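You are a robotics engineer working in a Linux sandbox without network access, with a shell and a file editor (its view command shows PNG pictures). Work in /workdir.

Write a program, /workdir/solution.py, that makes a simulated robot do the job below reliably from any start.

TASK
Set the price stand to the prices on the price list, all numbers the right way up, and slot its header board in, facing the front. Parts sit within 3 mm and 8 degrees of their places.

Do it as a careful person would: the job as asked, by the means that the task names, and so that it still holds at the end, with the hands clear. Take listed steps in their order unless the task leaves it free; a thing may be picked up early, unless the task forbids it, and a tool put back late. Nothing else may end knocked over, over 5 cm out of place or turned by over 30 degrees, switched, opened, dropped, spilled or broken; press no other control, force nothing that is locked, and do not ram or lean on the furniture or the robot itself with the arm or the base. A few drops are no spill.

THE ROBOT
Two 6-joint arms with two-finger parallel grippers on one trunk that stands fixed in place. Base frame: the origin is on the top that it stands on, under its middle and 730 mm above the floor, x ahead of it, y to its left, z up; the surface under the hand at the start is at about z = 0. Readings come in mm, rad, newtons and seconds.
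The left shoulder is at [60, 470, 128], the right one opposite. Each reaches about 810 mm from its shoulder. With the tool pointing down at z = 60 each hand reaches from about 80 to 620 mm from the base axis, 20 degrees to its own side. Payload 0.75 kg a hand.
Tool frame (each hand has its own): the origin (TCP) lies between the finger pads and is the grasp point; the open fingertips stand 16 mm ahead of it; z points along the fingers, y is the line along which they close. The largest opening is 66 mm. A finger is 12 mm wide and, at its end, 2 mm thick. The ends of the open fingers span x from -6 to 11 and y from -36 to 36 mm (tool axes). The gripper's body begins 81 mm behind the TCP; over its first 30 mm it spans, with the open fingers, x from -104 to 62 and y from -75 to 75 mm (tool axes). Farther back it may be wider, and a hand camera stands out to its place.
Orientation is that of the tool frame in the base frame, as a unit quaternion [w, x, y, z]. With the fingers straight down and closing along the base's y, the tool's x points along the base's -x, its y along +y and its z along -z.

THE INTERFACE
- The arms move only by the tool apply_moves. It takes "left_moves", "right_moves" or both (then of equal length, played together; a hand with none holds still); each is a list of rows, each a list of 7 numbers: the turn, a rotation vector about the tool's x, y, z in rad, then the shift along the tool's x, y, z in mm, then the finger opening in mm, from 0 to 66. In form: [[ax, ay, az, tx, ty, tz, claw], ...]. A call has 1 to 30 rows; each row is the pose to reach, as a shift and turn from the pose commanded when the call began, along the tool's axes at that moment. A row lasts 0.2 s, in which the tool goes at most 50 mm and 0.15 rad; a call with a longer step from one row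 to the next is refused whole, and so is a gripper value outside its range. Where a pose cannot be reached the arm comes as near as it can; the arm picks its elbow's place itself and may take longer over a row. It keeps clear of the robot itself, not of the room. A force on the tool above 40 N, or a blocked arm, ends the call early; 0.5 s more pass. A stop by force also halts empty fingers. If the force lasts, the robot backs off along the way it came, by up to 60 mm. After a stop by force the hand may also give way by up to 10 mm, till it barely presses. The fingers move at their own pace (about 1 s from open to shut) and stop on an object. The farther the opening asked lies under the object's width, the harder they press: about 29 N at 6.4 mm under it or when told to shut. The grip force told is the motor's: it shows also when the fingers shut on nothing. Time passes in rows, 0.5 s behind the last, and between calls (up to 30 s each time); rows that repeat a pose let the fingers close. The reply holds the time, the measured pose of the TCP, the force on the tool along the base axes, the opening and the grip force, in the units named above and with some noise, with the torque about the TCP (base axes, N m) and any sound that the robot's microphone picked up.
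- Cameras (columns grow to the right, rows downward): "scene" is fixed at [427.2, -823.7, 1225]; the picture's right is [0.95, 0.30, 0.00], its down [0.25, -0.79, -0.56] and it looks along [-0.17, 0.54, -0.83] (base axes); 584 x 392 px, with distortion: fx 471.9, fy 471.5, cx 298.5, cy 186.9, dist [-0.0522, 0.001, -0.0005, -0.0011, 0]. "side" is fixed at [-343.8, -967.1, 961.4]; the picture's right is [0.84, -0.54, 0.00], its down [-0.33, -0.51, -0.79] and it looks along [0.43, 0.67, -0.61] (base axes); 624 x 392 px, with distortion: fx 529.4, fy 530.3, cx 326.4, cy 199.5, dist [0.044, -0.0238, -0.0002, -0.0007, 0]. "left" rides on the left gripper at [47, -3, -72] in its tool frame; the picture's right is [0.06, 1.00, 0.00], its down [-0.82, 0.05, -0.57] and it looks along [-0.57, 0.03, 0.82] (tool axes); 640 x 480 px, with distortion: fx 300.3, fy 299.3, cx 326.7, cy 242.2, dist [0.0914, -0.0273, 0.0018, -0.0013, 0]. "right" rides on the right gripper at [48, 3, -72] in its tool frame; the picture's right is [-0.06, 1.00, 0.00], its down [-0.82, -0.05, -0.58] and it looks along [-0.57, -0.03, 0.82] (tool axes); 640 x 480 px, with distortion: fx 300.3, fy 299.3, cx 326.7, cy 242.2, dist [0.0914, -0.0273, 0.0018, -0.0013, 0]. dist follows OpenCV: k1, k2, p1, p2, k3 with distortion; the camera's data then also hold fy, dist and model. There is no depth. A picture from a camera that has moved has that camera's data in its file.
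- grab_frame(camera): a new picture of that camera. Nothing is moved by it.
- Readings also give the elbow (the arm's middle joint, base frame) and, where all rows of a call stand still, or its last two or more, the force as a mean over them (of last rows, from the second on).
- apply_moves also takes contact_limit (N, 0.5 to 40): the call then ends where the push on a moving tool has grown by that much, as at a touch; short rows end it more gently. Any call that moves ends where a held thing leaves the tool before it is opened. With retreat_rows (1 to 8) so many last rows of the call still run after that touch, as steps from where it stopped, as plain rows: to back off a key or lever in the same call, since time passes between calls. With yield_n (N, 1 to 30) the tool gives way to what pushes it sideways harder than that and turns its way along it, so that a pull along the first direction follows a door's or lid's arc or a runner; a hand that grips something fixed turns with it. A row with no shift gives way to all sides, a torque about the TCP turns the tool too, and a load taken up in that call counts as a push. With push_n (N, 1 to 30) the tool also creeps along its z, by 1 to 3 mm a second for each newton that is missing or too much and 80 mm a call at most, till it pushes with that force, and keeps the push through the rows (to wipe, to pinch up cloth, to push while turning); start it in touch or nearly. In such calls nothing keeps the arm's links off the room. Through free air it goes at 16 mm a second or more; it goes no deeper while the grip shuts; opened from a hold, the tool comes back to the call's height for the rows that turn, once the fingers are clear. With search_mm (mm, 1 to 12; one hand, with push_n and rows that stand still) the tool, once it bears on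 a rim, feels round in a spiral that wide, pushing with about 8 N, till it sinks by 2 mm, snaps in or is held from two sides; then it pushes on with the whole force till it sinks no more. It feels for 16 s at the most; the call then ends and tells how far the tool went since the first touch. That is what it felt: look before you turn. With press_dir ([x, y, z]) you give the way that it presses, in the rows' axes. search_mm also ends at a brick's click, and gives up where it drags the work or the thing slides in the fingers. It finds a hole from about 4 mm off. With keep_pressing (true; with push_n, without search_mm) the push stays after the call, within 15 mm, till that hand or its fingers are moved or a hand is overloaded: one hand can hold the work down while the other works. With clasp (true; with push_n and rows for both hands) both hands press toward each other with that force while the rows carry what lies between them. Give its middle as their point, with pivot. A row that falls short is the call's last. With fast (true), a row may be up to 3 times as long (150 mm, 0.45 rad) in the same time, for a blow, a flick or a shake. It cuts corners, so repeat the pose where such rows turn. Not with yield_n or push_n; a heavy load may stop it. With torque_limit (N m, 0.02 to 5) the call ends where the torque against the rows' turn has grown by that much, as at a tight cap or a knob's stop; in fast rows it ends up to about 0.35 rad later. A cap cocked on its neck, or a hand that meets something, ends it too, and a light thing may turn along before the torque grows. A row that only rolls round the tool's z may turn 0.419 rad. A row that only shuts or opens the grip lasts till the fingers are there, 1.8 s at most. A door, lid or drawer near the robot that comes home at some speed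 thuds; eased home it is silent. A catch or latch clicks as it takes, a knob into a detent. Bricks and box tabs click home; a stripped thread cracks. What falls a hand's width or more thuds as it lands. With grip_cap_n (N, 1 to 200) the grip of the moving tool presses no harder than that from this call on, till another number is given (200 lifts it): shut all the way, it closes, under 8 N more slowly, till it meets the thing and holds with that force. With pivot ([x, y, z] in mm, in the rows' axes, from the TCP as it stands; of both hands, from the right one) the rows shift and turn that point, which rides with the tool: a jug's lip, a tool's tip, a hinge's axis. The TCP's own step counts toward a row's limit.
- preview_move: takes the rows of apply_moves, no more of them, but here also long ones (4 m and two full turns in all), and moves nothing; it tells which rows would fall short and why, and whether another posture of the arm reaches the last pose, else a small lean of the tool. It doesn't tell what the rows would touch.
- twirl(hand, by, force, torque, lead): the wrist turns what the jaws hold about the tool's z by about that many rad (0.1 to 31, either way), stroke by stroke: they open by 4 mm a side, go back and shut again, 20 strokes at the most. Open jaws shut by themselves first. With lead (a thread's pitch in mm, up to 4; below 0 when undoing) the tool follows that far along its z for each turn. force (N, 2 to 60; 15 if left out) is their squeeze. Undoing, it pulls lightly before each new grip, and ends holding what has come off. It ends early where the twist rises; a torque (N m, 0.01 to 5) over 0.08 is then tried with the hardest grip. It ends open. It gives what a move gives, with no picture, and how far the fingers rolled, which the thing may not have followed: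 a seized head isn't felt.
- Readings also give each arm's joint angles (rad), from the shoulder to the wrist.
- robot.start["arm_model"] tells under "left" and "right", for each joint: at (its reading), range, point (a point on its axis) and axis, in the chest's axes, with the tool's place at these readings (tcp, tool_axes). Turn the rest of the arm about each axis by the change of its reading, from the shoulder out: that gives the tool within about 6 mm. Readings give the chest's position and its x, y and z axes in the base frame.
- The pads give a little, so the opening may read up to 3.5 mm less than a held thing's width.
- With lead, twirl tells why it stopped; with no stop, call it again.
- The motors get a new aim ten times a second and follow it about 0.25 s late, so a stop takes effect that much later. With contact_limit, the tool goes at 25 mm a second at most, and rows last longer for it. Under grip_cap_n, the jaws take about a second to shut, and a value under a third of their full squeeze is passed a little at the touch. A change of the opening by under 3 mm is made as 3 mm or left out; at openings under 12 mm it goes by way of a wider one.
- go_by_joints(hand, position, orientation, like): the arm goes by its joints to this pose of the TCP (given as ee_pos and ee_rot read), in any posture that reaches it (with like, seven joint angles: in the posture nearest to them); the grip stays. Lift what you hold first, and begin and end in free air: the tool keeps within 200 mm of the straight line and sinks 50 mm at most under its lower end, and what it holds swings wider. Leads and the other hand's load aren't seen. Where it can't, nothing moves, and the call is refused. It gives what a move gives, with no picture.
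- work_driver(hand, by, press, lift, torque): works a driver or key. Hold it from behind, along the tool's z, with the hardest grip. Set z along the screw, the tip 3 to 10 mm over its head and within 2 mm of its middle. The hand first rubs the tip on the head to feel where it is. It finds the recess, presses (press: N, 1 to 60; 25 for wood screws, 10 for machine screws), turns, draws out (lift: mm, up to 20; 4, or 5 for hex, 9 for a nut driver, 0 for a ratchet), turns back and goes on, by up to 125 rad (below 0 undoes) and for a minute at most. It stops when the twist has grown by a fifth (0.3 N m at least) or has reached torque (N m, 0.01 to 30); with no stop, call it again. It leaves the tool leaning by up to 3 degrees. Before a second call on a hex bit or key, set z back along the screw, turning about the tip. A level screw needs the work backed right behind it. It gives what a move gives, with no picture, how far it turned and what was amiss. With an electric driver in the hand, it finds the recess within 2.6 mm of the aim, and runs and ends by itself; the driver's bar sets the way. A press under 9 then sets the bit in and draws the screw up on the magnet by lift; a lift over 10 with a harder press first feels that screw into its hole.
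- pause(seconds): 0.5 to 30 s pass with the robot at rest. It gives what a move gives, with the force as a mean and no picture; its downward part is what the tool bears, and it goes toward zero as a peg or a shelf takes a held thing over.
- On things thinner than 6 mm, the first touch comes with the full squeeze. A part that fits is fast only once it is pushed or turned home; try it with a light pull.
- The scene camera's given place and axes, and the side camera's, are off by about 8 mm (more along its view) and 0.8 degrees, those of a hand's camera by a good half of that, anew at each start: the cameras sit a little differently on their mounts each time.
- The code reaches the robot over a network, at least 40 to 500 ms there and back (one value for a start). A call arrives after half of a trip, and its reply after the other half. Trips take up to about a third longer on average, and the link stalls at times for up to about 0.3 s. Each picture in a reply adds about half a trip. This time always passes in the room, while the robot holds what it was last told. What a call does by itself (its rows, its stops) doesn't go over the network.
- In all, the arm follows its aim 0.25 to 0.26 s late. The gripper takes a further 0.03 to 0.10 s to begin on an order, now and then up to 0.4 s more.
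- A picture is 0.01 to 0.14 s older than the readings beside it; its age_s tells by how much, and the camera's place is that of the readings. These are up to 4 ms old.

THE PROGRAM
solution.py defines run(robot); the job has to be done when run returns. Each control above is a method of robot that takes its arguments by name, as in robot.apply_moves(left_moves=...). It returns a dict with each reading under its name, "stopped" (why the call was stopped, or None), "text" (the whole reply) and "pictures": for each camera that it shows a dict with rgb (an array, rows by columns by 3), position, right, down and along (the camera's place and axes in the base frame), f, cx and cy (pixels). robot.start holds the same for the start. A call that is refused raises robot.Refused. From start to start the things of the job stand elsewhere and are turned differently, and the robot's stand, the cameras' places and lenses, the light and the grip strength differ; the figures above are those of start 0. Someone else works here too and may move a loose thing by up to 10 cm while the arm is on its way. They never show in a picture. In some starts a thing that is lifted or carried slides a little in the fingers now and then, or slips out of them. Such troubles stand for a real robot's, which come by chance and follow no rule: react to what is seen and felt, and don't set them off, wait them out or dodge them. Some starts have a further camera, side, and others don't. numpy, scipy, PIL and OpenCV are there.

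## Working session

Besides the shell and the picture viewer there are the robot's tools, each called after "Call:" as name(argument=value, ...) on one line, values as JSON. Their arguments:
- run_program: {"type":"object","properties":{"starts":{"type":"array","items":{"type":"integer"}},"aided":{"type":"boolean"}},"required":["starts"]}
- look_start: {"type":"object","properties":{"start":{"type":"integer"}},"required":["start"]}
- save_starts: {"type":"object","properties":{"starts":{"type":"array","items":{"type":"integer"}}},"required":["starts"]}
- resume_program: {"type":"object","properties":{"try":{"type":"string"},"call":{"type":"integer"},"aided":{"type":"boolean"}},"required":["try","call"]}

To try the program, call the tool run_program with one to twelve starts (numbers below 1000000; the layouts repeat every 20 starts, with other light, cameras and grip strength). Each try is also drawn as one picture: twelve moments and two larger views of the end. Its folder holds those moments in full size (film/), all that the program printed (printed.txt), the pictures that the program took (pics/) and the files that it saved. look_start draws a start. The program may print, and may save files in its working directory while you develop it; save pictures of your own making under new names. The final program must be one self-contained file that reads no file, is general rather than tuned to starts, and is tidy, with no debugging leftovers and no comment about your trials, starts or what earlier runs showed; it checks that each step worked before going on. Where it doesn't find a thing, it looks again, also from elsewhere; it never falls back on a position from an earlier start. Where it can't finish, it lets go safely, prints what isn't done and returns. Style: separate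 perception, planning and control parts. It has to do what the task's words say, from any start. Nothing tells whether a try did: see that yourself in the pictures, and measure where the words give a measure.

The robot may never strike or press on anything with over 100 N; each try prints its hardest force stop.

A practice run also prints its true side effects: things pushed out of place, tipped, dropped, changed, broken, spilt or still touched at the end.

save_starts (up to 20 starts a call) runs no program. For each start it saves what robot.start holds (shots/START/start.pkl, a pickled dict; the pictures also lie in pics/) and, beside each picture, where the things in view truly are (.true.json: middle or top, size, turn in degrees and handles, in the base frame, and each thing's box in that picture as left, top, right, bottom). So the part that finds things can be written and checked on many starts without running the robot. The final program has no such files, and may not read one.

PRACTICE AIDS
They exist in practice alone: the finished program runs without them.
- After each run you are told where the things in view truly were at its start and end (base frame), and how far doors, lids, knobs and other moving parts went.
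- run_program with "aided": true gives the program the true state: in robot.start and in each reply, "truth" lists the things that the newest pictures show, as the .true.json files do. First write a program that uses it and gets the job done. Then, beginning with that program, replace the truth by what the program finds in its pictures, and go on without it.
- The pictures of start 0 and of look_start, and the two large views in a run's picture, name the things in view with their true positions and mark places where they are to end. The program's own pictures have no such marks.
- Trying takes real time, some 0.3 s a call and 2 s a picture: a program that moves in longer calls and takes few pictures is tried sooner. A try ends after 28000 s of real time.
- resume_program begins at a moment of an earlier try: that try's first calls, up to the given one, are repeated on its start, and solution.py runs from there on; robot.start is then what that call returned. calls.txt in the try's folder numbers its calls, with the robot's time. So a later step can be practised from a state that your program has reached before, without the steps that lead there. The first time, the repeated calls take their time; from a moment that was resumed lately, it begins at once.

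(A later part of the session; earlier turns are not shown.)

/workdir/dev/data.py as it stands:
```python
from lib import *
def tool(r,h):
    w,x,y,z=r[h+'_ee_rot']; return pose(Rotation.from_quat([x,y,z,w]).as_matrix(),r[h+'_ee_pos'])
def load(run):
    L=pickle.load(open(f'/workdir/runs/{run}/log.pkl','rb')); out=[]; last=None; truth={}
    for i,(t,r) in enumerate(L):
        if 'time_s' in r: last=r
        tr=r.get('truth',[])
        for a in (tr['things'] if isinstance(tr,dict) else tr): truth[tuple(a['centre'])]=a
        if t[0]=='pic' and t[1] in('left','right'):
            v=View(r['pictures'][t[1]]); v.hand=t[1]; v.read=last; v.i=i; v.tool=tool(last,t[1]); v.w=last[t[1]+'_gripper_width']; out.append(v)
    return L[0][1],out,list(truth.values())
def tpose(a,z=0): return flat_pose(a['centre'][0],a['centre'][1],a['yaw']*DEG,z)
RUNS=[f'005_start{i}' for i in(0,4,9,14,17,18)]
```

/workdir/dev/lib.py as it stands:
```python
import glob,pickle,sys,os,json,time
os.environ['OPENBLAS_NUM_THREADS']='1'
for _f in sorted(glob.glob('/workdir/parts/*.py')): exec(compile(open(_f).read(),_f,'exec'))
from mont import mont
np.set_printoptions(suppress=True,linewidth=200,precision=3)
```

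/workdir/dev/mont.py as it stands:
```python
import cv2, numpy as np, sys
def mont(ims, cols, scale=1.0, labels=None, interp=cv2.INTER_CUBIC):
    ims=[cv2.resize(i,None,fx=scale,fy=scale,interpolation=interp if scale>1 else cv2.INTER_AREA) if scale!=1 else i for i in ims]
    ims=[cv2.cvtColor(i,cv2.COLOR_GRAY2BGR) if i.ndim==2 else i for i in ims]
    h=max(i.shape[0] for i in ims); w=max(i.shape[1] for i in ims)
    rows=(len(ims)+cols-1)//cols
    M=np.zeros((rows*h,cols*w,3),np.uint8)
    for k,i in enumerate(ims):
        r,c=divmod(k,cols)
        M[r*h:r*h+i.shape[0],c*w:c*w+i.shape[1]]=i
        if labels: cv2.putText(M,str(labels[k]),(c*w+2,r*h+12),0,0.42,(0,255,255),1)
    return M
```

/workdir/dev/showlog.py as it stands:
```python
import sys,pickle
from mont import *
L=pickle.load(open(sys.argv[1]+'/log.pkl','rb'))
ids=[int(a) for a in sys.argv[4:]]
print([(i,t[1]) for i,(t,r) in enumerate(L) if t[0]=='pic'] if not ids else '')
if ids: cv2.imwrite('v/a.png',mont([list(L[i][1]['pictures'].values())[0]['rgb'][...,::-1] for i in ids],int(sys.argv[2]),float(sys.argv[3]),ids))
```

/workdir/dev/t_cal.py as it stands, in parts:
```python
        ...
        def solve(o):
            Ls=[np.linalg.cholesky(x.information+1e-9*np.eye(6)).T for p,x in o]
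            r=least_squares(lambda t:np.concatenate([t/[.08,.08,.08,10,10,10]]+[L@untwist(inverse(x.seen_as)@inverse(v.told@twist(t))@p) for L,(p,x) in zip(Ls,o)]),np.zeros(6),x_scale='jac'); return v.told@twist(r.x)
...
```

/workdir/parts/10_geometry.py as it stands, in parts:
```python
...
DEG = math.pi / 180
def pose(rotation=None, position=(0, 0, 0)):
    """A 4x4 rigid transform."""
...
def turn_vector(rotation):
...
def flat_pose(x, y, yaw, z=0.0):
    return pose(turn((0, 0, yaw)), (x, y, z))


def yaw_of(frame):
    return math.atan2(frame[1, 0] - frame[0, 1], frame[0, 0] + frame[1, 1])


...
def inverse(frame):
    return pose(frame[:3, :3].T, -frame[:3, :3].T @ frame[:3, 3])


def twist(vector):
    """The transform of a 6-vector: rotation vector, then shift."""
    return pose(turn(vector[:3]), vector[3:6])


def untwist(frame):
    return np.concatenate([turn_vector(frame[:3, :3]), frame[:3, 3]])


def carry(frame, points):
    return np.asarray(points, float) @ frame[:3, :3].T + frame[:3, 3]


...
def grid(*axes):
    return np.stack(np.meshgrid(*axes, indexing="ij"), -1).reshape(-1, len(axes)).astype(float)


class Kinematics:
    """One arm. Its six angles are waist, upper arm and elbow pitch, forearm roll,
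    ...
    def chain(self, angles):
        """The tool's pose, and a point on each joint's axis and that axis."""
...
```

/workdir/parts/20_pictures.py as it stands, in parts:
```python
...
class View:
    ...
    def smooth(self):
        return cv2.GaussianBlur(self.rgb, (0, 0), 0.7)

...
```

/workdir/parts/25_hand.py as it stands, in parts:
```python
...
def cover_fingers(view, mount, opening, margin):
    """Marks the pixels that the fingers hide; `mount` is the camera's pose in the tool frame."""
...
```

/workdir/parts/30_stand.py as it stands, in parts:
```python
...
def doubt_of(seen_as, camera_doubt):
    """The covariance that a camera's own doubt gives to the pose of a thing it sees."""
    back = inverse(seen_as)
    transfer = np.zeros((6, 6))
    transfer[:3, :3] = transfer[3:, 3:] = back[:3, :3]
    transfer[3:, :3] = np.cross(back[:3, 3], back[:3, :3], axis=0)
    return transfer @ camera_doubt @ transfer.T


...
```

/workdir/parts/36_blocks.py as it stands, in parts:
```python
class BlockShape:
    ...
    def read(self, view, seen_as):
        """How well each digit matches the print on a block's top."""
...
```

```bash
cd /workdir && cat dev/t_cal.py dev/t_cal2.py dev/t_block.py dev/t_stand.py; cat solution.py | tail -30; ls shots/0 shots/0/pics; cat shots/0/pics/*scene*.true.json | head -c 3000
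```

```text
from data import *
from scipy.optimize import least_squares
D=pickle.load(open('dev/stands.pkl','rb')); B=pickle.load(open('dev/blocks.pkl','rb')); OUT={}
for run in RUNS:
    s,V,tr=load(run); S=tpose([a for a in tr if a['name']=='price stand'][0])
    # free bundle: cameras free, landmarks planar with weak prior at truth
    obs=[]; LM={}; cams={}
    for v in V:
        M,f,fs=D[run,v.hand]; cover_fingers(v,inverse(f['seen_as']),66,4)
        o=[(p,Fit(**x)) for p,x in B.get((run,v.i),[])]
        def solve(o):
            Ls=[np.linalg.cholesky(x.information+1e-9*np.eye(6)).T for p,x in o]
            r=least_squares(lambda t:np.concatenate([t/[.08,.08,.08,10,10,10]]+[L@untwist(inverse(x.seen_as)@inverse(v.told@twist(t))@p) for L,(p,x) in zip(Ls,o)]),np.zeros(6),x_scale='jac'); return v.told@twist(r.x)
        if v.i in fs and Fit(**fs[v.i]).share>.85: o.append((S,Fit(**fs[v.i])))
        elif len(o)>=2:
            v.camera=solve(o); x=STAND.track(v,S,spread(2,5),(10,6,3,2))
            if x and x.share>.85: o.append((S,x))
        if len(o)>=4 or any(p is S for p,_ in o):
            cams[v.i]=(v,solve(o))
            for p,x in o: LM[tuple(p[:2,3])]=p; obs.append((v.i,tuple(p[:2,3]),x,np.linalg.cholesky(x.information+1e-9*np.eye(6)).T))
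    ci={k:j for j,k in enumerate(cams)}; li={k:j for j,k in enumerate(LM)}; n=6*len(ci); x=np.zeros(n+3*len(li))
    def res(o,a,b): return o[3]@untwist(inverse(o[2].seen_as)@inverse(cams[o[0]][1]@twist(a))@LM[o[1]]@flat_pose(*b))
    for it in range(5):
        H=np.diag(np.r_[np.ones(n)*1e-4,np.tile([1/.3**2,1/.3**2,1/.005**2],len(li))]); g=-H@x; rs=[]
        for o in obs:
            ix=np.r_[6*ci[o[0]]+np.arange(6),n+3*li[o[1]]+np.arange(3)]; z=x[ix]; r=res(o,z[:6],z[6:]); rs.append(norm(r))
            J=np.array([(res(o,(z+e)[:6],(z+e)[6:])-r)/1e-6 for e in np.eye(9)*1e-6]).T; w=1/(1+(norm(r)/6)**2)
            H[np.ix_(ix,ix)]+=w*J.T@J; g[ix]-=w*J.T@r
        x+=np.linalg.solve(H,g)
    print(run,len(cams),np.percentile(rs,[50,90,100]))
    for h in('right','left'):
        OUT[run,h]=(s['arm_model'][h],D[run,h][0],inverse(D[run,h][1]['seen_as']),[(v.told,c@twist(x[6*ci[k]:][:6]),v.read) for k,(v,c) in cams.items() if v.hand==h])
pickle.dump(OUT,open('dev/cams.pkl','wb'))
from data import *
from scipy.optimize import least_squares
C=pickle.load(open('dev/cams.pkl','rb'))
for (run,h),(am,M,Mt,cs) in C.items():
    K=Kinematics(am,128); Q=[K.solve(a@inverse(M)) for a,b,_ in cs]
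    def cam(q,x):
        T,P,A=K.chain(q)
        lever=np.array([np.cross((P[4] if j<3 else T[:3,3])-P[j],-UP)@A[j] for j in range(6)])/300
        return pose(None,K.shoulder)@twist(x[18:24])@pose(None,-K.shoulder)@K.tool(q+x[:6]+x[12:18]*lever)@twist(x[6:12])@Mt
    out=f'{run[4:]} {h[0]} n={len(Q)}'
    for name,sag,base in(('off',1e-6,1e-5),('sag',.03,1e-5),('base',.03,1)):
        sig=np.r_[[.06]*6,[.02]*3,[3]*3,[sag]*6,np.r_[[.02]*3,[5]*3]*base]
        f=lambda x:np.concatenate([x/sig]+[untwist(inverse(b)@cam(q,x))/np.r_[[.002]*3,[.4]*3] for q,(a,b,_) in zip(Q,cs)])
        r=least_squares(f,np.zeros(24),x_scale=sig,loss='soft_l1',f_scale=3); e=r.fun[24:].reshape(-1,6)
        out+=f' | {name} {np.sqrt((e[:,:3]**2).mean())*.002/DEG:.2f}deg {np.sqrt((e[:,3:]**2).mean())*.4:.2f}mm'
        if name=='sag': p=f'   off {(r.x[:6]*1e3).round()} mount {(r.x[6:9]*1e3).round()} {r.x[9:12].round(1)} sag {(r.x[13:17]*1e3).round()}'
    print(out);print(p,'base',(r.x[18:21]*1e3).round(),r.x[21:].round(1))
from data import *
D=pickle.load(open('dev/stands.pkl','rb')); OUT={}
NAMES='zero one two three four five six seven eight nine'.split()
for run in RUNS:
    s,V,tr=load(run)
    bl=[(NAMES.index(a['name'].split()[1]),tpose(a)) for a in tr if 'number' in a['name']]
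    cnt=np.zeros(16,int); t=time.time(); n=0; ms=[]
    for v in V:
        M,f,fs=D[run,v.hand]; cover_fingers(v,inverse(f['seen_as']),66,4)
        for d,m,fit in BLOCK.find(v):
            p=v.told@fit.seen_as
            c=[(norm((p-q)[:2,3])+100*(d!=e)+abs(wrap(yaw_of(p)-yaw_of(q)))/DEG*2,k) for k,(e,q) in enumerate(bl)]
            e,k=min(c); sc=np.sort(BLOCK.read(v,fit.seen_as))
            if e>75: print('  wrong',v.i,d,round(m,2),round(fit.share,2),p[:3,3].round(),round(yaw_of(p)/DEG),'near',bl[k][0],bl[k][1][:2,3],round(yaw_of(bl[k][1])/DEG),fit.seen_as[:3,3].round()); continue
            if v.i in(8,11,14,17,64,67,70,73): cnt[k]+=1
            n+=1; ms.append((m,sc[-1]-sc[-2],fit.share)); OUT.setdefault((run,v.i),[]).append((bl[k][1],fit.__dict__))
    print(run,cnt,n,np.percentile(ms,[0,10,50],axis=0).T.round(2).tolist(),round((time.time()-t)/len(V),2))
pickle.dump(OUT,open('dev/blocks.pkl','wb'))
from data import *
OUT={}
for run in RUNS:
    s,V,tr=load(run); S=tpose([a for a in tr if a['name']=='price stand'][0])
    for h in('right','left'):
        vs=[v for v in V if v.hand==h]; m=np.mean([inverse(v.tool)@v.told for v in vs],0); M=pose(nearest_rotation(m[:3,:3]),m[:3,3])
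        f=locate_fingers(vs[:5],M,66); Mt=inverse(f.seen_as)
        print(run,h,'fingers',round(f.share,2),(untwist(inverse(M)@Mt)[:3]/DEG).round(1),(Mt-M)[:3,3].round(1), np.std([(inverse(v.tool)@v.told)[:3,3] for v in vs],0).round(2)); line=''; t=time.time()
        OUT[run,h]=(M,f,{})
        for v in vs:
            cover_fingers(v,Mt,66,4)
            fit=STAND.find(v,spread(4,15))
            if fit is None: line+=' -'; continue
            e=untwist(inverse(v.told)@S@inverse(fit.seen_as)); line+=f' {len(fit.agreeing)}/{fit.share:.2f}/{norm(e[3:]):.0f}'
            OUT[run,h][2][v.i]=fit
        print(line,round(time.time()-t))
pickle.dump({k:(M,f.__dict__,{i:x.__dict__ for i,x in d.items()}) for k,(M,f,d) in OUT.items()},open('dev/stands.pkl','wb'))
def mv(robot,h,rows,pic=False,**k):
    r=rec(('mv',h,rows,k),robot.apply_moves(**{h+'_moves':rows},**k)); show(('mv',rows[-1],k),r,h)
    if r['stopped'] or k: print('   ',[l for l in r['text'].split('\n') if not l.startswith(('left_','right_','chest','time'))], [x for x in r if not x.startswith(('left_','right_','chest','time'))])
    if pic: snap(robot,h)
    return r
def snap(robot,h):
    print('pic',len(LOG),h); return rec(('pic',h),robot.grab_frame(camera=h))
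def go2(robot,h,p,yaw=0,pitch=0,pic=True):
    go(robot,h,p,yaw,pitch,False); rec(('pause',h),robot.pause(seconds=0.8))
    if pic: snap(robot,h)
def go3(robot,h,p,R):
    try: rec(('go',h),robot.go_by_joints(hand=h,position=[float(a) for a in p],orientation=[float(a) for a in q(R)]))
    except robot.Refused as e: print('refused',e); return
    rec(('pause',h),robot.pause(seconds=0.9)); snap(robot,h)
def run(robot):
    rec(('start',),robot.start)
    rng=np.random.default_rng(int(abs(robot.start['left_ee_pos'][1])*10))
    for h,s in (('right',-1),('left',1)): go2(robot,h,(285,400*s,230),-90*s,pic=False)
    rec(('pic','scene'),robot.grab_frame(camera='scene'))
    for h,s in (('right',-1),('left',1)):
        for y,z in((400,210),(290,210),(180,210),(80,230)): go2(robot,h,(285,y*s,z),-90*s)
        go2(robot,h,(300,60*s,260),-10*s,-35)
        go2(robot,h,(340,260*s,200),0)
        for k in range(12):
            p=np.array([rng.uniform(170,330),s*rng.uniform(40,270),rng.uniform(120,190)])
            lean=rng.uniform(-15,35); side=rng.uniform(-15,15)
            R=Rot.from_rotvec([-s*lean,side,0],degrees=True)*down(-s*rng.uniform(-60,190))
            go3(robot,h,p,R)
        go2(robot,h,(285,400*s,230),-90*s,pic=False)
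    save()
shots/0:
pics
start.pkl

shots/0/pics:
000_left.json
000_left.png
000_left.true.json
000_right.json
000_right.png
000_right.true.json
000_scene.json
000_scene.png
000_scene.true.json
000_side.json
000_side.png
000_side.true.json
{"time_s": 0.0, "things": [{"name": "price stand", "centre": [329.0, -97.0, 28.0], "size": [216.0, 218.0, 56.0], "yaw": -78.0, "tilt": 0, "foot_top_z": [0.0, 56.0], "box": [302, 174, 378, 247]}, {"name": "number two block", "centre": [184.0, -419.0, 16.0], "size": [22.0, 22.0, 32.0], "yaw": -116.0, "tilt": 0, "foot_top_z": [0.0, 32.0], "box": [250, 287, 262, 300]}, {"name": "number seven block", "centre": [298.0, -343.0, 16.0], "size": [22.0, 22.0, 32.0], "yaw": 0.0, "tilt": 0, "foot_top_z": [0.0, 32.0], "box": [300, 275, 310, 287]}, {"name": "number zero block", "centre": [335.0, -399.0, 16.0], "size": [22.0, 22.0, 32.0], "yaw": -75.0, "tilt": 0, "foot_top_z": [0.0, 32.0], "box": [307, 297, 313, 308]}, {"name": "number three block", "centre": [402.0, 139.0, 16.0], "size": [22.0, 22.0, 32.0], "yaw": -47.0, "tilt": 0, "foot_top_z": [0.0, 32.0], "box": [376, 148, 386, 161]}, {"name": "number two block", "centre": [151.0, -19.0, 16.0], "size": [22.0, 22.0, 32.0], "yaw": 171.0, "tilt": 0, "foot_top_z": [0.0, 32.0], "box": [286, 169, 296, 180]}, {"name": "number zero block", "centre": [130.0, -197.0, 16.0], "size": [22.0, 22.0, 32.0], "yaw": 35.0, "tilt": 0, "foot_top_z": [0.0, 32.0], "box": [261, 212, 270, 225]}, {"name": "number eight block", "centre": [393.0, 74.0, 16.0], "size": [22.0, 22.0, 32.0], "yaw": -100.0, "tilt": 0, "foot_top_z": [0.0, 32.0], "box": [369, 165, 378, 175]}, {"name": "number six block", "centre": [281.0, 71.0, 16.0], "size": [22.0, 22.0, 32.0], "yaw": 38.0, "tilt": 0, "foot_top_z": [0.0, 32.0], "box": [335, 155, 343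, 168]}, {"name": "number zero block", "centre": [109.0, 132.0, 16.0], "size": [22.0, 22.0, 32.0], "yaw": 12.0, "tilt": 0, "foot_top_z": [0.0, 32.0], "box": [290, 130, 297, 140]}, {"name": "number one block", "centre": [170.0, -329.0, 16.0], "size": [22.0, 22.0, 32.0], "yaw": 18.0, "tilt": 0, "foot_top_z": [0.0, 32.0], "box": [258, 256, 267, 268]}, {"name": "number zero block", "centre": [455.0, 97.0, 16.0], "size": [22.0, 22.0, 32.0], "yaw": -162.0, "tilt": 0, "foot_top_z": [0.0, 32.0], "box": [390, 165, 399, 175]}, {"name": "number eight block", "centre": [223.0, -277.0, 16.0], "size": [22.0, 22.0, 32.0], "yaw": -74.0, "tilt": 0, "foot_top_z": [0.0, 32.0], "box": [283, 253, 291, 257]}, {"name": "number zero block", "centre": [362.0, -323.0, 16.0], "size": [22.0, 22.0, 32.0], "yaw": -123.0, "tilt": 0, "foot_top_z": [0.0, 32.0]}, {"name": "header board", "centre": [449.0, -383.0, 39.0], "size": [160.0, 5.0, 62.0], "yaw": -95.0, "tilt": 0, "foot_top_z": [8.0, 70.0], "box": [344, 287, 363, 338]}, {"name": "matcha bonbon", "centre": [356.0, -511.0, 14.0], "size": [25.0, 25.0, 20.0], "yaw": -90.0, "tilt": 0, "foot_top_z": [4.0, 24.0], "box": [301, 339, 313, 353]}]}
```

View /workdir/start0/pics/000_side.png

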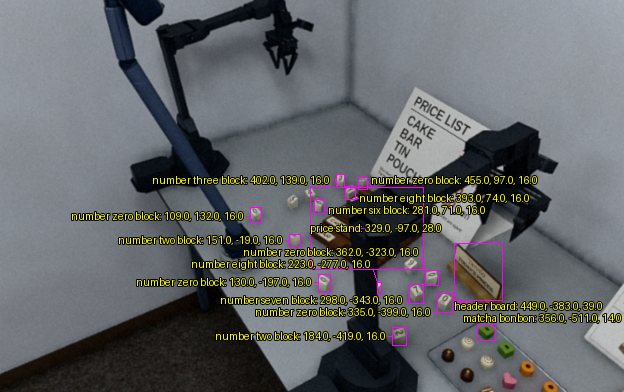

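```bash
cd /workdir && python3 dev/showlog.py runs/005_start0 3 0.7 8 11 14 17 20 23 64 67 70 73 76 79
```

```text
(no output)
```

View /workdir/v/a.png

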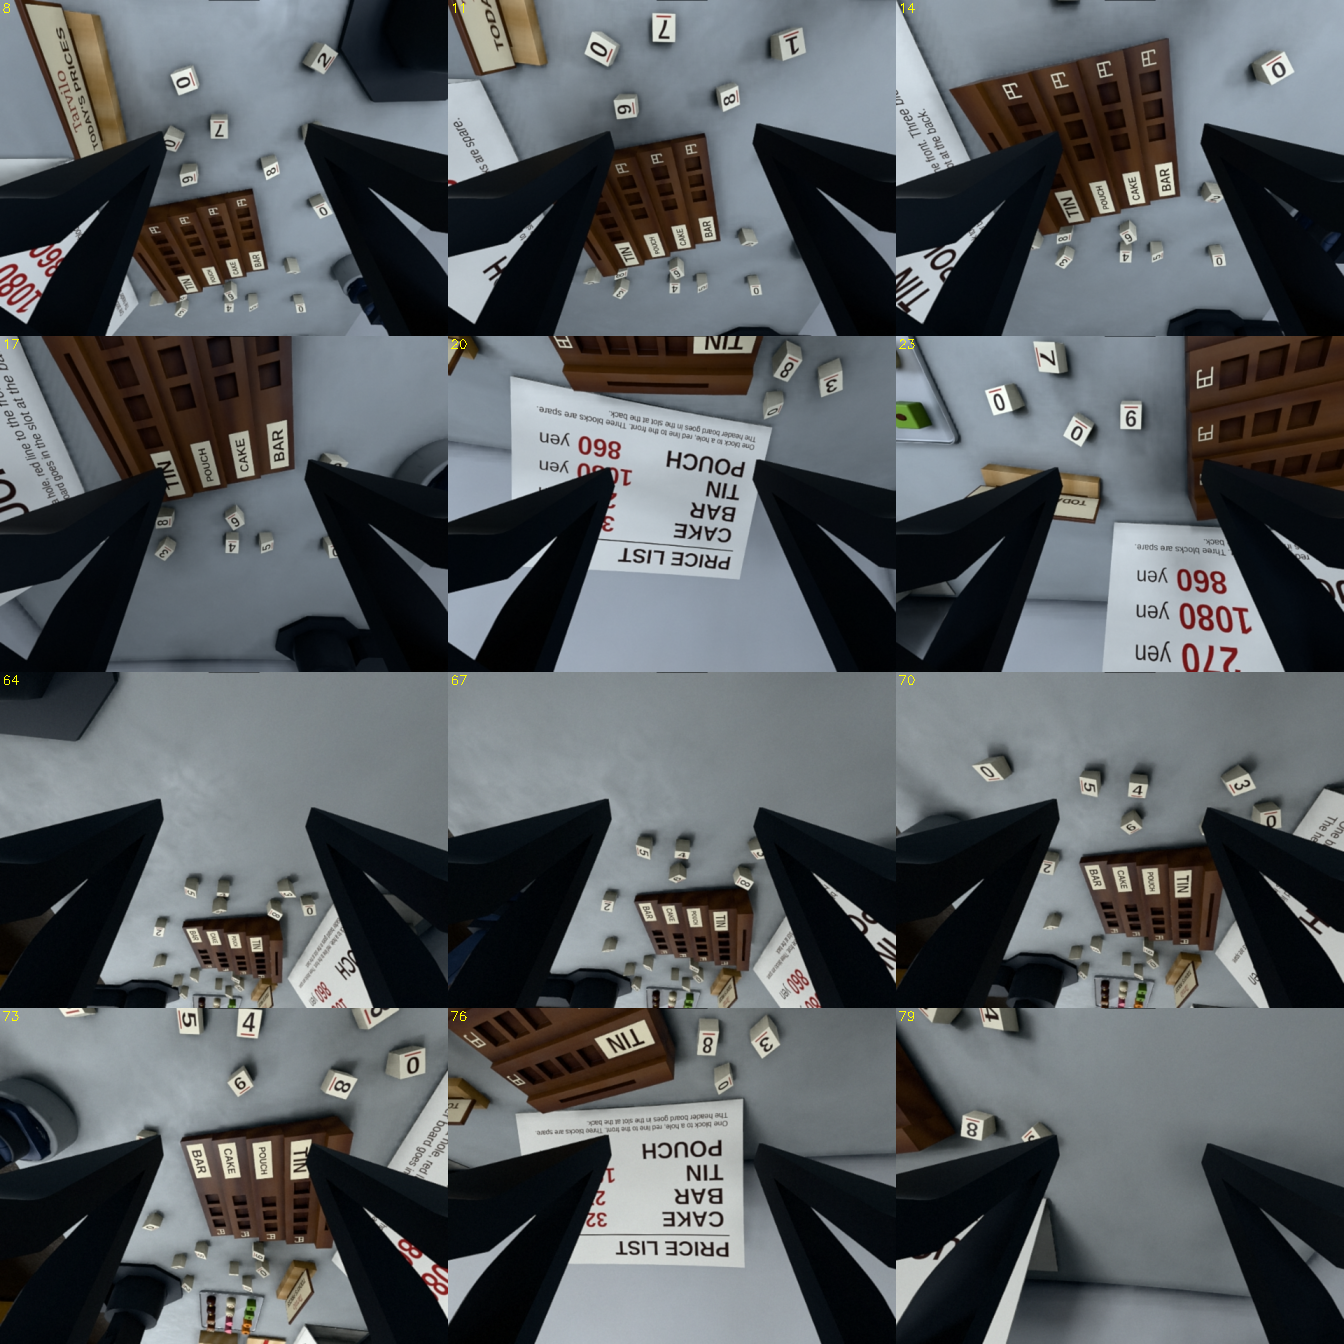

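```bash
cd /workdir && python3 - <<'E'
import re
p='parts/10_geometry.py'; s=open(p).read()
s=s.replace('''def carry(frame, points):''','''def adjoint(frame):
    """Turns a twist that is given in `frame` into the same motion in that frame's parent."""
    x, y, z = frame[:3, 3]
    out = np.zeros((6, 6))
    out[:3, :3] = out[3:, 3:] = frame[:3, :3]
    out[3:, :3] = np.array([[0, -z, y], [z, 0, -x], [-y, x, 0]]) @ frame[:3, :3]
    return out


def apart(one, other):
    """The distance and the angle between two poses."""
    return norm(one[:3, 3] - other[:3, 3]), norm(turn_vector(one[:3, :3].T @ other[:3, :3]))


def close(one, other, distance, degrees):
    gap, angle = apart(one, other)
    return gap <= distance and angle <= degrees * DEG


def spread(turning, shifting):
    """The covariance of a twist, from standard deviations in degrees and mm."""
    return np.diag(np.concatenate([np.broadcast_to(turning, 3) * DEG, np.broadcast_to(shifting, 3)]) ** 2)


def carry(frame, points):''')
open(p,'w').write(s)
p='parts/20_pictures.py'; s=open(p).read()
s=re.sub(r'def spread\(.*?\n\n\n','',s,flags=re.S,count=1)
open(p,'w').write(s)
p='parts/30_stand.py'; s=open(p).read()
s=s.replace('''    back = inverse(seen_as)
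    transfer = np.zeros((6, 6))
    transfer[:3, :3] = transfer[3:, 3:] = back[:3, :3]
    transfer[3:, :3] = np.cross(back[:3, 3], back[:3, :3], axis=0)
''','''    transfer = adjoint(inverse(seen_as))
''')
open(p,'w').write(s)
E
cat > dev/t3.py <<'E'
from data import *
C=pickle.load(open('dev/cams.pkl','rb'))
for (run,h),(am,M,Mt,cs) in C.items():
    d=np.array([(b@inverse(Mt)-a@inverse(M))[:3,3] for a,b,_ in cs]); an=np.array([apart(a,b)[1]/DEG for a,b,_ in cs])
    print(run,h,d.mean(0).round(1),d.std(0).round(1),an.min().round(1),an.max().round(1))
names={}
for k in range(20):
    for f in glob.glob(f'shots/{k}/pics/*.true.json'):
        for a in json.load(open(f))['things']:
            if 'number' not in a['name']: names.setdefault(a['name'],{})[k,tuple(a['centre'])]=a
for n,d in names.items():
    c=np.array([a['centre'] for a in d.values()]); print(n,len(d),list(d.values())[0]['size'],c.min(0),c.max(0))
E
python3 dev/t3.py; python3 - <<'E'
import sys; sys.path.insert(0,'/workdir/dev')
from mont import *
cv2.imwrite('/workdir/v/a.png',mont([cv2.imread(f'/workdir/shots/{k}/pics/000_scene.png') for k in (1,4,8,10,12,14)],3,0.85,[1,4,8,10,12,14]))
E
```

```text
005_start0 right [ 1.6 -3.1 -2. ] [1.5 1.  1.8] 4.1 5.7
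005_start0 left [-4.3 -0.9  1.7] [2.4 1.2 2.9] 2.4 3.8
005_start4 right [-1.1  3.   1.4] [1.1 1.7 1.5] 0.8 1.6
005_start4 left [ 1.5  2.9 -0.4] [0.9 0.6 0.9] 0.6 1.3
005_start9 right [ 1.8 -3.9 -0.6] [1.3 0.7 1.6] 1.2 2.3
005_start9 left [ 0.5  1.5 -0.7] [1.2 0.5 1.1] 1.3 3.2
005_start14 right [ 0.1 -0.7  3.1] [1.  1.3 1.1] 2.3 3.7
005_start14 left [ 1.  -7.3  0.6] [2.6 3.3 3. ] 4.2 6.2
005_start17 right [-1.3  1.6  3.3] [1.3 1.  0.6] 2.9 4.0
005_start17 left [0.1 2.  2.8] [1.  0.6 0.4] 1.1 2.3
005_start18 right [ 5.2 -3.8 -0.1] [2.5 1.7 2.2] 5.3 6.6
005_start18 left [-0.3  4.8  1.4] [1.4 2.  0.9] 2.1 3.2
price stand 20 [216.0, 218.0, 56.0] [ 264. -110.   28.] [363. 109.  28.]
header board 20 [160.0, 5.0, 62.0] [ 406. -383.   39.] [ 528. -130.   39.]
matcha bonbon 1 [25.0, 25.0, 20.0] [ 356. -511.   14.] [ 356. -511.   14.]
header holder 2 [150.0, 50.0, 18.0] [ 406. -373.    9.] [ 418. -254.    9.]
```

View /workdir/v/a.png

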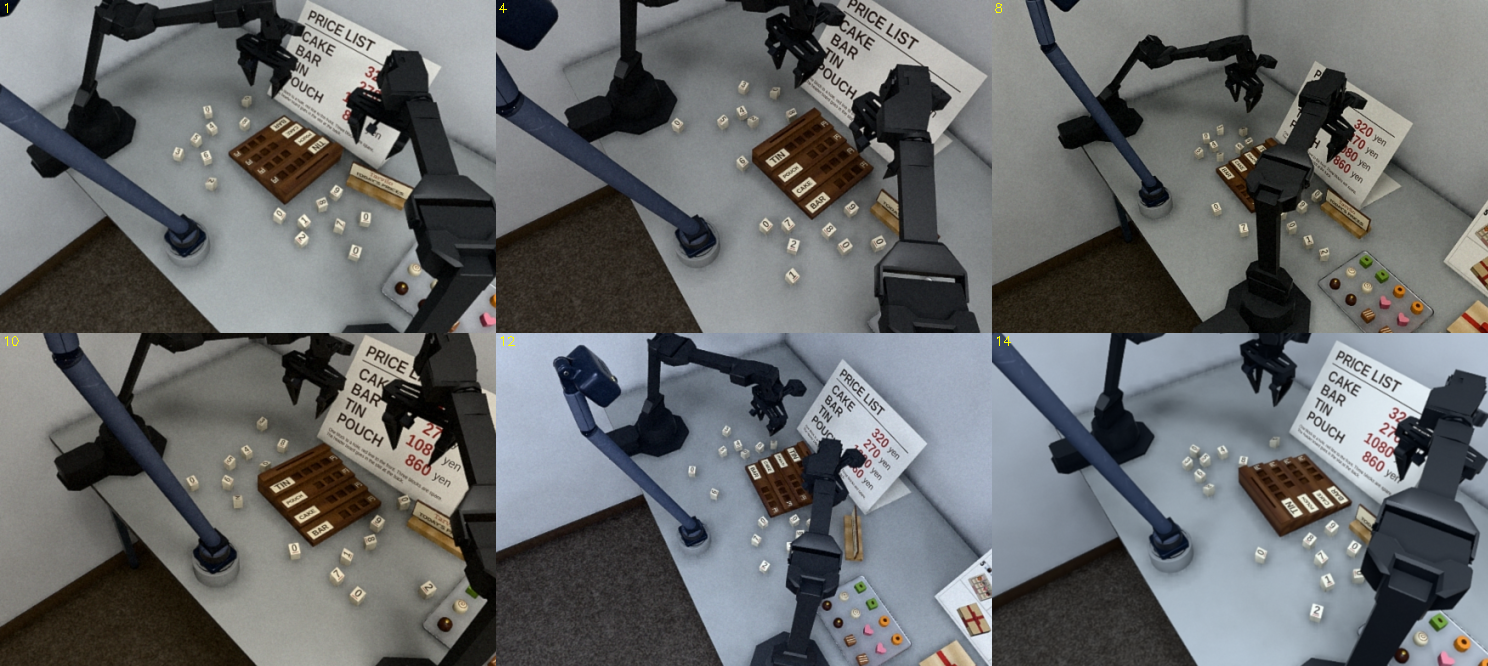

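```bash
cd /workdir && cat > parts/40_world.py <<'E'
# ======================================================================
# Perception: a map of the table, estimated together with the arms' errors
# ======================================================================

class ArmModel:
    """Where an arm's tool and camera truly are at given joint readings. The errors are
    six joint offsets, a twist of the arm's foot and a twist of its hand."""

    SIZE = 18

    def __init__(self, kinematics, mount):
        self.kinematics, self.mount = kinematics, mount
        self.shoulder = pose(None, kinematics.shoulder)
        self.set_errors(np.zeros(self.SIZE))
        self.stiffness = np.diag(1 / np.repeat([0.06, 0.06, 0.015, 5, 0.02, 3], 3) ** 2)
        for waist, lift, bend, roll in grid((-0.8, 0.8), (0.0, 0.6), (1.0, 1.7), (-1.5, 1.5)):
            tool, slopes = self.slopes(np.array([waist, lift - 0.9, bend, 0, 2.47 - lift - bend, roll]))
            fingertip = (adjoint(inverse(tool)) @ slopes)[3:] / 25
            self.stiffness += fingertip.T @ fingertip

    def set_errors(self, errors):
        self.errors = errors
        self.foot = self.shoulder @ twist(errors[6:12]) @ inverse(self.shoulder)
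        self.hand = twist(errors[12:])
        self.from_foot, self.from_hand = inverse(self.foot), inverse(self.hand)

    def tool(self, angles):
        return self.foot @ self.kinematics.tool(angles + self.errors[:6]) @ self.hand

    def angles(self, tool):
        return self.kinematics.solve(self.from_foot @ tool @ self.from_hand) - self.errors[:6]

    def slopes(self, angles):
        """The tool's pose, and its twist in the base frame per unit of each error."""
        tool, points, axes = self.kinematics.chain(angles + self.errors[:6])
        tool = self.foot @ tool @ self.hand
        joints = adjoint(self.foot) @ np.hstack([axes, np.cross(points, axes)]).T
        return tool, np.hstack([joints, adjoint(self.shoulder), adjoint(tool)])


ON_TABLE = spread((0.05, 0.05, 60), (500, 500, 0.1))
VIEW_DOUBT = spread(0.2, 0.8)
FIT_DOUBT = spread(0.1, 0.2)


@dataclass(eq=False)
class Thing:
    """A thing on the table. Its kind is a block's digit or a name; `leeway` is the
    covariance with which it may lie off the pose `rest`."""
    kind: object
    rest: np.ndarray
    leeway: np.ndarray

    def __post_init__(self):
        self.place, self.present = self.rest, True


@dataclass(eq=False)
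class Shot:
    """What one picture showed, as (thing, pose in the camera's frame, information)."""
    model: ArmModel
    angles: np.ndarray
    sightings: list = field(default_factory=list)
    slip: np.ndarray = field(default_factory=lambda: np.zeros(6))

    @property
    def tool(self):
        return self.model.tool(self.angles) @ twist(self.slip)

    @property
    def camera(self):
        return self.tool @ self.model.mount

    def add(self, thing, fit):
        information = np.linalg.solve(np.eye(6) + fit.information @ FIT_DOUBT, fit.information)
        self.sightings.append((thing, fit.seen_as, information))


def levelled(frame):
    return flat_pose(frame[0, 3], frame[1, 3], yaw_of(frame))


class World:
    """A least-squares estimate of all things' places and both arms' errors."""

    GATE = 30.0

    def __init__(self, models):
        self.models, self.things, self.shots = models, [], []
        self.adjust()

    def _columns(self):
        columns, start = {}, 0
        for item, size in [(model, model.SIZE) for model in self.models] + [(thing, 6) for thing in self.things]:
            columns[item], start = np.arange(start, start + size), start + size
        return columns, start

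    def _equations(self, shot):
        """A shot's normal equations, with the slip of its own camera solved out."""
        tool, slopes = shot.model.slopes(shot.angles)
        to_camera = inverse(tool @ twist(shot.slip) @ shot.model.mount)
        moves = np.hstack([adjoint(tool), slopes])
        count = len(shot.sightings)
        jacobian = np.hstack([np.vstack([-adjoint(inverse(thing.place)) @ moves for thing, _, _ in shot.sightings]),
                              np.eye(6 * count)]).reshape(count, 6, -1)
        misses = np.array([untwist(inverse(seen_as) @ to_camera @ thing.place) for thing, seen_as, _ in shot.sightings])
        information = np.array([sighting[2] for sighting in shot.sightings])
        stiffness, weights, own = np.linalg.inv(VIEW_DOUBT), np.ones(count), jacobian[..., :6]
        for _ in range(3):
            weighted = (information * weights[:, None, None] @ own).reshape(-1, 6).T
            loose = np.linalg.solve(weighted @ own.reshape(-1, 6) + 1e-3 * stiffness, -weighted @ misses.ravel())
            left = misses + own @ loose
            weights = 1 / (1 + np.einsum("ki,kij,kj->k", left, information, left) / 25)
        weighted = (information * weights[:, None, None] @ jacobian).reshape(6 * count, -1).T
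        matrix, pull = weighted @ jacobian.reshape(6 * count, -1), -weighted @ misses.ravel()
        pull[:6] -= stiffness @ shot.slip
        slip = np.linalg.solve(matrix[:6, :6] + stiffness, np.column_stack([pull[:6], matrix[:6, 6:]]))
        return matrix[6:, 6:] - matrix[6:, :6] @ slip[:, 1:], pull[6:] - matrix[6:, :6] @ slip[:, 0], slip

    def adjust(self, rounds=1):
        self.columns, size = self._columns()
        for _ in range(rounds):
            matrix, pull, slips = np.zeros((size, size)), np.zeros(size), []
            parts = [(self.columns[model], model.stiffness, -model.stiffness @ model.errors) for model in self.models]
            for thing in self.things:
                stiffness = np.linalg.inv(thing.leeway)
                parts.append((self.columns[thing], stiffness, stiffness @ untwist(inverse(thing.place) @ thing.rest)))
            for shot in self.shots:
                if shot.sightings:
                    columns = np.concatenate([self.columns[shot.model]] + [self.columns[s[0]] for s in shot.sightings])
                    *part, slip = self._equations(shot)
                    parts.append((columns, *part))
                    slips.append((shot, columns, slip))
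            for columns, part_matrix, part_pull in parts:
                matrix[np.ix_(columns, columns)] += part_matrix
                pull[columns] += part_pull
            self.covariance = np.linalg.inv(matrix)
            step = self.covariance @ pull
            for model in self.models:
                model.set_errors(model.errors + step[self.columns[model]])
            for thing in self.things:
                thing.place = thing.place @ twist(step[self.columns[thing]])
            for shot, columns, slip in slips:
                shot.slip = shot.slip + slip[:, 0] - slip[:, 1:] @ step[columns]

    def camera_doubt(self, shot):
        """The covariance of a shot's camera, before what it shows is taken into account."""
        tool, slopes = shot.model.slopes(shot.angles)
        slopes, columns = adjoint(inverse(tool @ shot.model.mount)) @ slopes, self.columns[shot.model]
        return slopes @ self.covariance[np.ix_(columns, columns)] @ slopes.T + 4 * VIEW_DOUBT

    def enter(self, shot, finds):
        """Maps finds (kind, Fit, leeway); each joins a known thing that it can well be."""
        known = [thing for thing in self.things if thing.present]
        new = [Thing(kind, levelled(shot.camera @ fit.seen_as), leeway) for kind, fit, leeway in finds]
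        for thing, (_, fit, _) in zip(new, finds):
            shot.add(thing, fit)
        self.things += new
        self.adjust(2)
        pairs = [(one, other) for one in new for other in known
                 if one.kind == other.kind and close(one.place, other.place, 50, 20)]
        same = max((self._pairing(pairs, first) for first in pairs), key=lambda result: result[0], default=(0, {}))[1]
        shot.sightings = [(same.get(thing, thing), *rest) for thing, *rest in shot.sightings]
        self.things = [thing for thing in self.things if thing not in same]
        self.adjust()
        return [same.get(thing, thing) for thing in new]

    def _pairing(self, pairs, first):
        """Takes the `first` pair to be one thing, then ever the pair that fits best."""
        difference = np.zeros((len(pairs), 3, len(self.covariance)))
        for rows, (one, other) in zip(difference, pairs):
            rows[:, self.columns[one][2:5]], rows[:, self.columns[other][2:5]] = np.eye(3), -np.eye(3)
        difference = difference.reshape(3 * len(pairs), -1)
        doubt = difference @ self.covariance @ difference.T + np.diag(np.tile([1.5 * DEG, 1, 1], len(pairs)) ** 2)
        gaps = np.concatenate([untwist(inverse(other.place) @ one.place)[2:5] for one, other in pairs])
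        rows = {pair: slice(3 * k, 3 * k + 3) for k, pair in enumerate(pairs)}
        merit, same, choices = 0.0, {}, [first]
        while choices:
            misfits = [gaps[rows[pair]] @ np.linalg.solve(doubt[rows[pair], rows[pair]], gaps[rows[pair]])
                       for pair in choices]
            if min(misfits) > self.GATE:
                break
            one, other = choices[np.argmin(misfits)]
            merit, same[one], taken = merit + self.GATE - min(misfits), other, rows[one, other]
            gain = doubt[:, taken] @ np.linalg.inv(doubt[taken, taken])
            gaps, doubt = gaps - gain @ gaps[taken], doubt - gain @ doubt[taken]
            choices = [(one, other) for one, other in pairs if one not in same and other not in same.values()]
        return merit, same
E
cat > dev/t_world.py <<'E'
from data import *
D=pickle.load(open('dev/stands.pkl','rb')); B=pickle.load(open('dev/blocks.pkl','rb')); C=pickle.load(open('dev/cams.pkl','rb'))
NAMES='zero one two three four five six seven eight nine'.split()
def build(run,ids):
    s,V,tr=load(run); dig={tuple(a['centre'][:2]):NAMES.index(a['name'].split()[1]) for a in tr if 'number' in a['name']}
    M={h:ArmModel(Kinematics(s['arm_model'][h],128),inverse(D[run,h][1]['seen_as'])) for h in('right','left')}
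    W=World(list(M.values())); vs=[]
    for v in V:
        if ids and v.i not in ids: continue
        m=M[v.hand]; v.shot=Shot(m,m.kinematics.solve(v.told@inverse(D[run,v.hand][0]))); W.shots.append(v.shot); cover_fingers(v,m.mount,66,4)
        W.enter(v.shot,[(dig[tuple(p[:2,3])],Fit(**f),ON_TABLE) for p,f in B.get((run,v.i),[])]); vs.append(v)
    for v in vs: v.camera=v.shot.camera
    return s,vs,tr,W,dig
SURVEY=(8,11,14,17,20,23,64,67,70,73,76,79)
if __name__=='__main__':
  for run in RUNS:
    for ids in(SURVEY,None):
        t=time.time(); s,vs,tr,W,dig=build(run,ids)
        e=np.array([min((th.place[:2,3]-k for k,d in dig.items() if d==th.kind),key=norm) for th in W.things])
        ce=[(v.i,np.round(np.array(apart(v.camera,b))/(1,DEG),1).tolist()) for v in vs for a,b,_ in C[run,v.hand][3] if np.allclose(a,v.told) and v.i in SURVEY]
        print(run,len(W.things),e.mean(0).round(1),e.std(0).round(1),round(time.time()-t,1),ce if ids else '')
E
python3 dev/t_world.py
```

```text
005_start0 16 [ 0.  -2.9] [1.6 0.7] 0.2 [(8, [3.9, 0.4]), (11, [3.0, 0.2]), (14, [4.1, 0.1]), (17, [4.3, 0.5]), (20, [7.2, 0.9]), (23, [4.9, 0.8]), (67, [5.6, 0.5]), (70, [3.7, 0.2]), (73, [4.7, 0.3]), (76, [6.7, 0.8])]
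005_start0 16 [-0.4 -3.3] [1.6 1.6] 0.9 
005_start4 16 [ 1.7 -0.3] [0.9 0.9] 0.3 [(8, [8.5, 0.9]), (11, [4.0, 0.6]), (14, [3.3, 0.5]), (17, [2.6, 0.5]), (23, [5.0, 0.5]), (64, [2.4, 0.3]), (67, [2.2, 0.3]), (70, [2.7, 0.4]), (73, [1.2, 0.3]), (79, [3.2, 0.5])]
005_start4 16 [1.5 0.1] [1.1 1.5] 0.9 
005_start9 16 [0.6 1.2] [2.5 1.7] 0.2 [(8, [2.7, 0.2]), (11, [2.6, 0.2]), (14, [2.3, 0.1]), (17, [4.0, 0.4]), (23, [2.0, 0.3]), (67, [5.2, 0.9]), (70, [6.4, 1.0]), (73, [5.9, 0.8]), (79, [4.5, 0.7])]
005_start9 16 [-1.4  0.1] [1.  1.7] 0.9 
005_start14 16 [3.7 2.2] [0.6 0.4] 0.2 [(8, [4.5, 0.4]), (11, [4.7, 0.5]), (14, [4.8, 0.6]), (17, [4.9, 0.5]), (20, [4.9, 0.6]), (23, [3.4, 0.4]), (67, [3.0, 0.3]), (70, [3.3, 0.2]), (73, [3.5, 0.4])]
005_start14 16 [5.  2.1] [1.4 0.7] 0.8 
005_start17 16 [ 3.3 -0.1] [0.7 1.6] 0.2 [(8, [3.4, 0.5]), (11, [2.6, 0.5]), (14, [2.2, 0.5]), (17, [1.9, 0.5]), (20, [2.6, 0.6]), (23, [4.2, 0.3]), (64, [3.2, 0.4]), (67, [2.7, 0.4]), (70, [3.4, 0.4]), (76, [2.3, 0.7]), (79, [3.2, 0.4])]
005_start17 16 [ 2.  -0.1] [0.8 1.6] 0.9 
005_start18 15 [-3.5 -0.8] [1.6 0.5] 0.2 [(11, [3.3, 0.7]), (14, [1.3, 0.5]), (17, [0.6, 0.4]), (64, [4.3, 0.8]), (67, [4.3, 0.5]), (70, [4.9, 0.8]), (76, [5.5, 1.2]), (79, [2.6, 0.9])]
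005_start18 16 [-3.6 -1.6] [0.7 1.1] 0.8 
```

```bash
cd /workdir && cat > dev/t4.py <<'E'
from t_world import *
ims=[]
for run in RUNS:
    s,vs,tr,W,dig=build(run,SURVEY)
    for h,i in(('right',14),('left',73)):
        px=np.vstack([v.smooth[::8,::8][v.covered[::8,::8]==0] for v in vs if v.hand==h]); px=px[px[:,1]>np.median(px[:,1])*0.8]
        white=np.median(px/px[:,1:2],0); v=[v for v in vs if v.i==i][0]
        r,g,b=cv2.split(cv2.GaussianBlur(v.rgb/white,(0,0),1.2))
        print(run,h,white,[int(np.median(x.smooth[x.covered==0][:,1])) for x in vs if x.hand==h])
        w=np.clip(((r-g)/(r+g+8)-0.04)/0.06,0,1)
        ims+=[np.clip(v.rgb/white,0,255).astype(np.uint8)[...,::-1],(w*255).astype(np.uint8),np.clip((g-b)/(g+b+8)*2000+60,0,255).astype(np.uint8)]
cv2.imwrite('v/a.png',mont(ims,6,0.4))
E
python3 dev/t4.py
```

```text
005_start0 right [0.919 1.    1.073] [133, 131, 131, 103, 148, 134]
005_start0 left [0.944 1.    1.025] [137, 135, 128, 131, 123, 122]
005_start4 right [0.977 1.    1.011] [101, 110, 98, 98, 132, 109]
005_start4 left [0.982 1.    0.988] [128, 144, 136, 125, 153, 132]
005_start9 right [0.988 1.    0.987] [133, 140, 132, 124, 143, 132]
005_start9 left [0.97  1.    1.013] [111, 113, 121, 122, 125, 109]
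005_start14 right [0.942 1.    1.054] [145, 149, 141, 135, 168, 155]
005_start14 left [0.945 1.    1.067] [140, 160, 139, 142, 188, 144]
005_start17 right [0.989 1.    1.026] [167, 191, 173, 147, 192, 164]
005_start17 left [0.912 1.    1.077] [157, 172, 171, 157, 206, 161]
005_start18 right [0.995 1.    0.954] [123, 141, 142, 115, 150, 125]
005_start18 left [1.002 1.    0.977] [143, 134, 123, 127, 154, 124]
```

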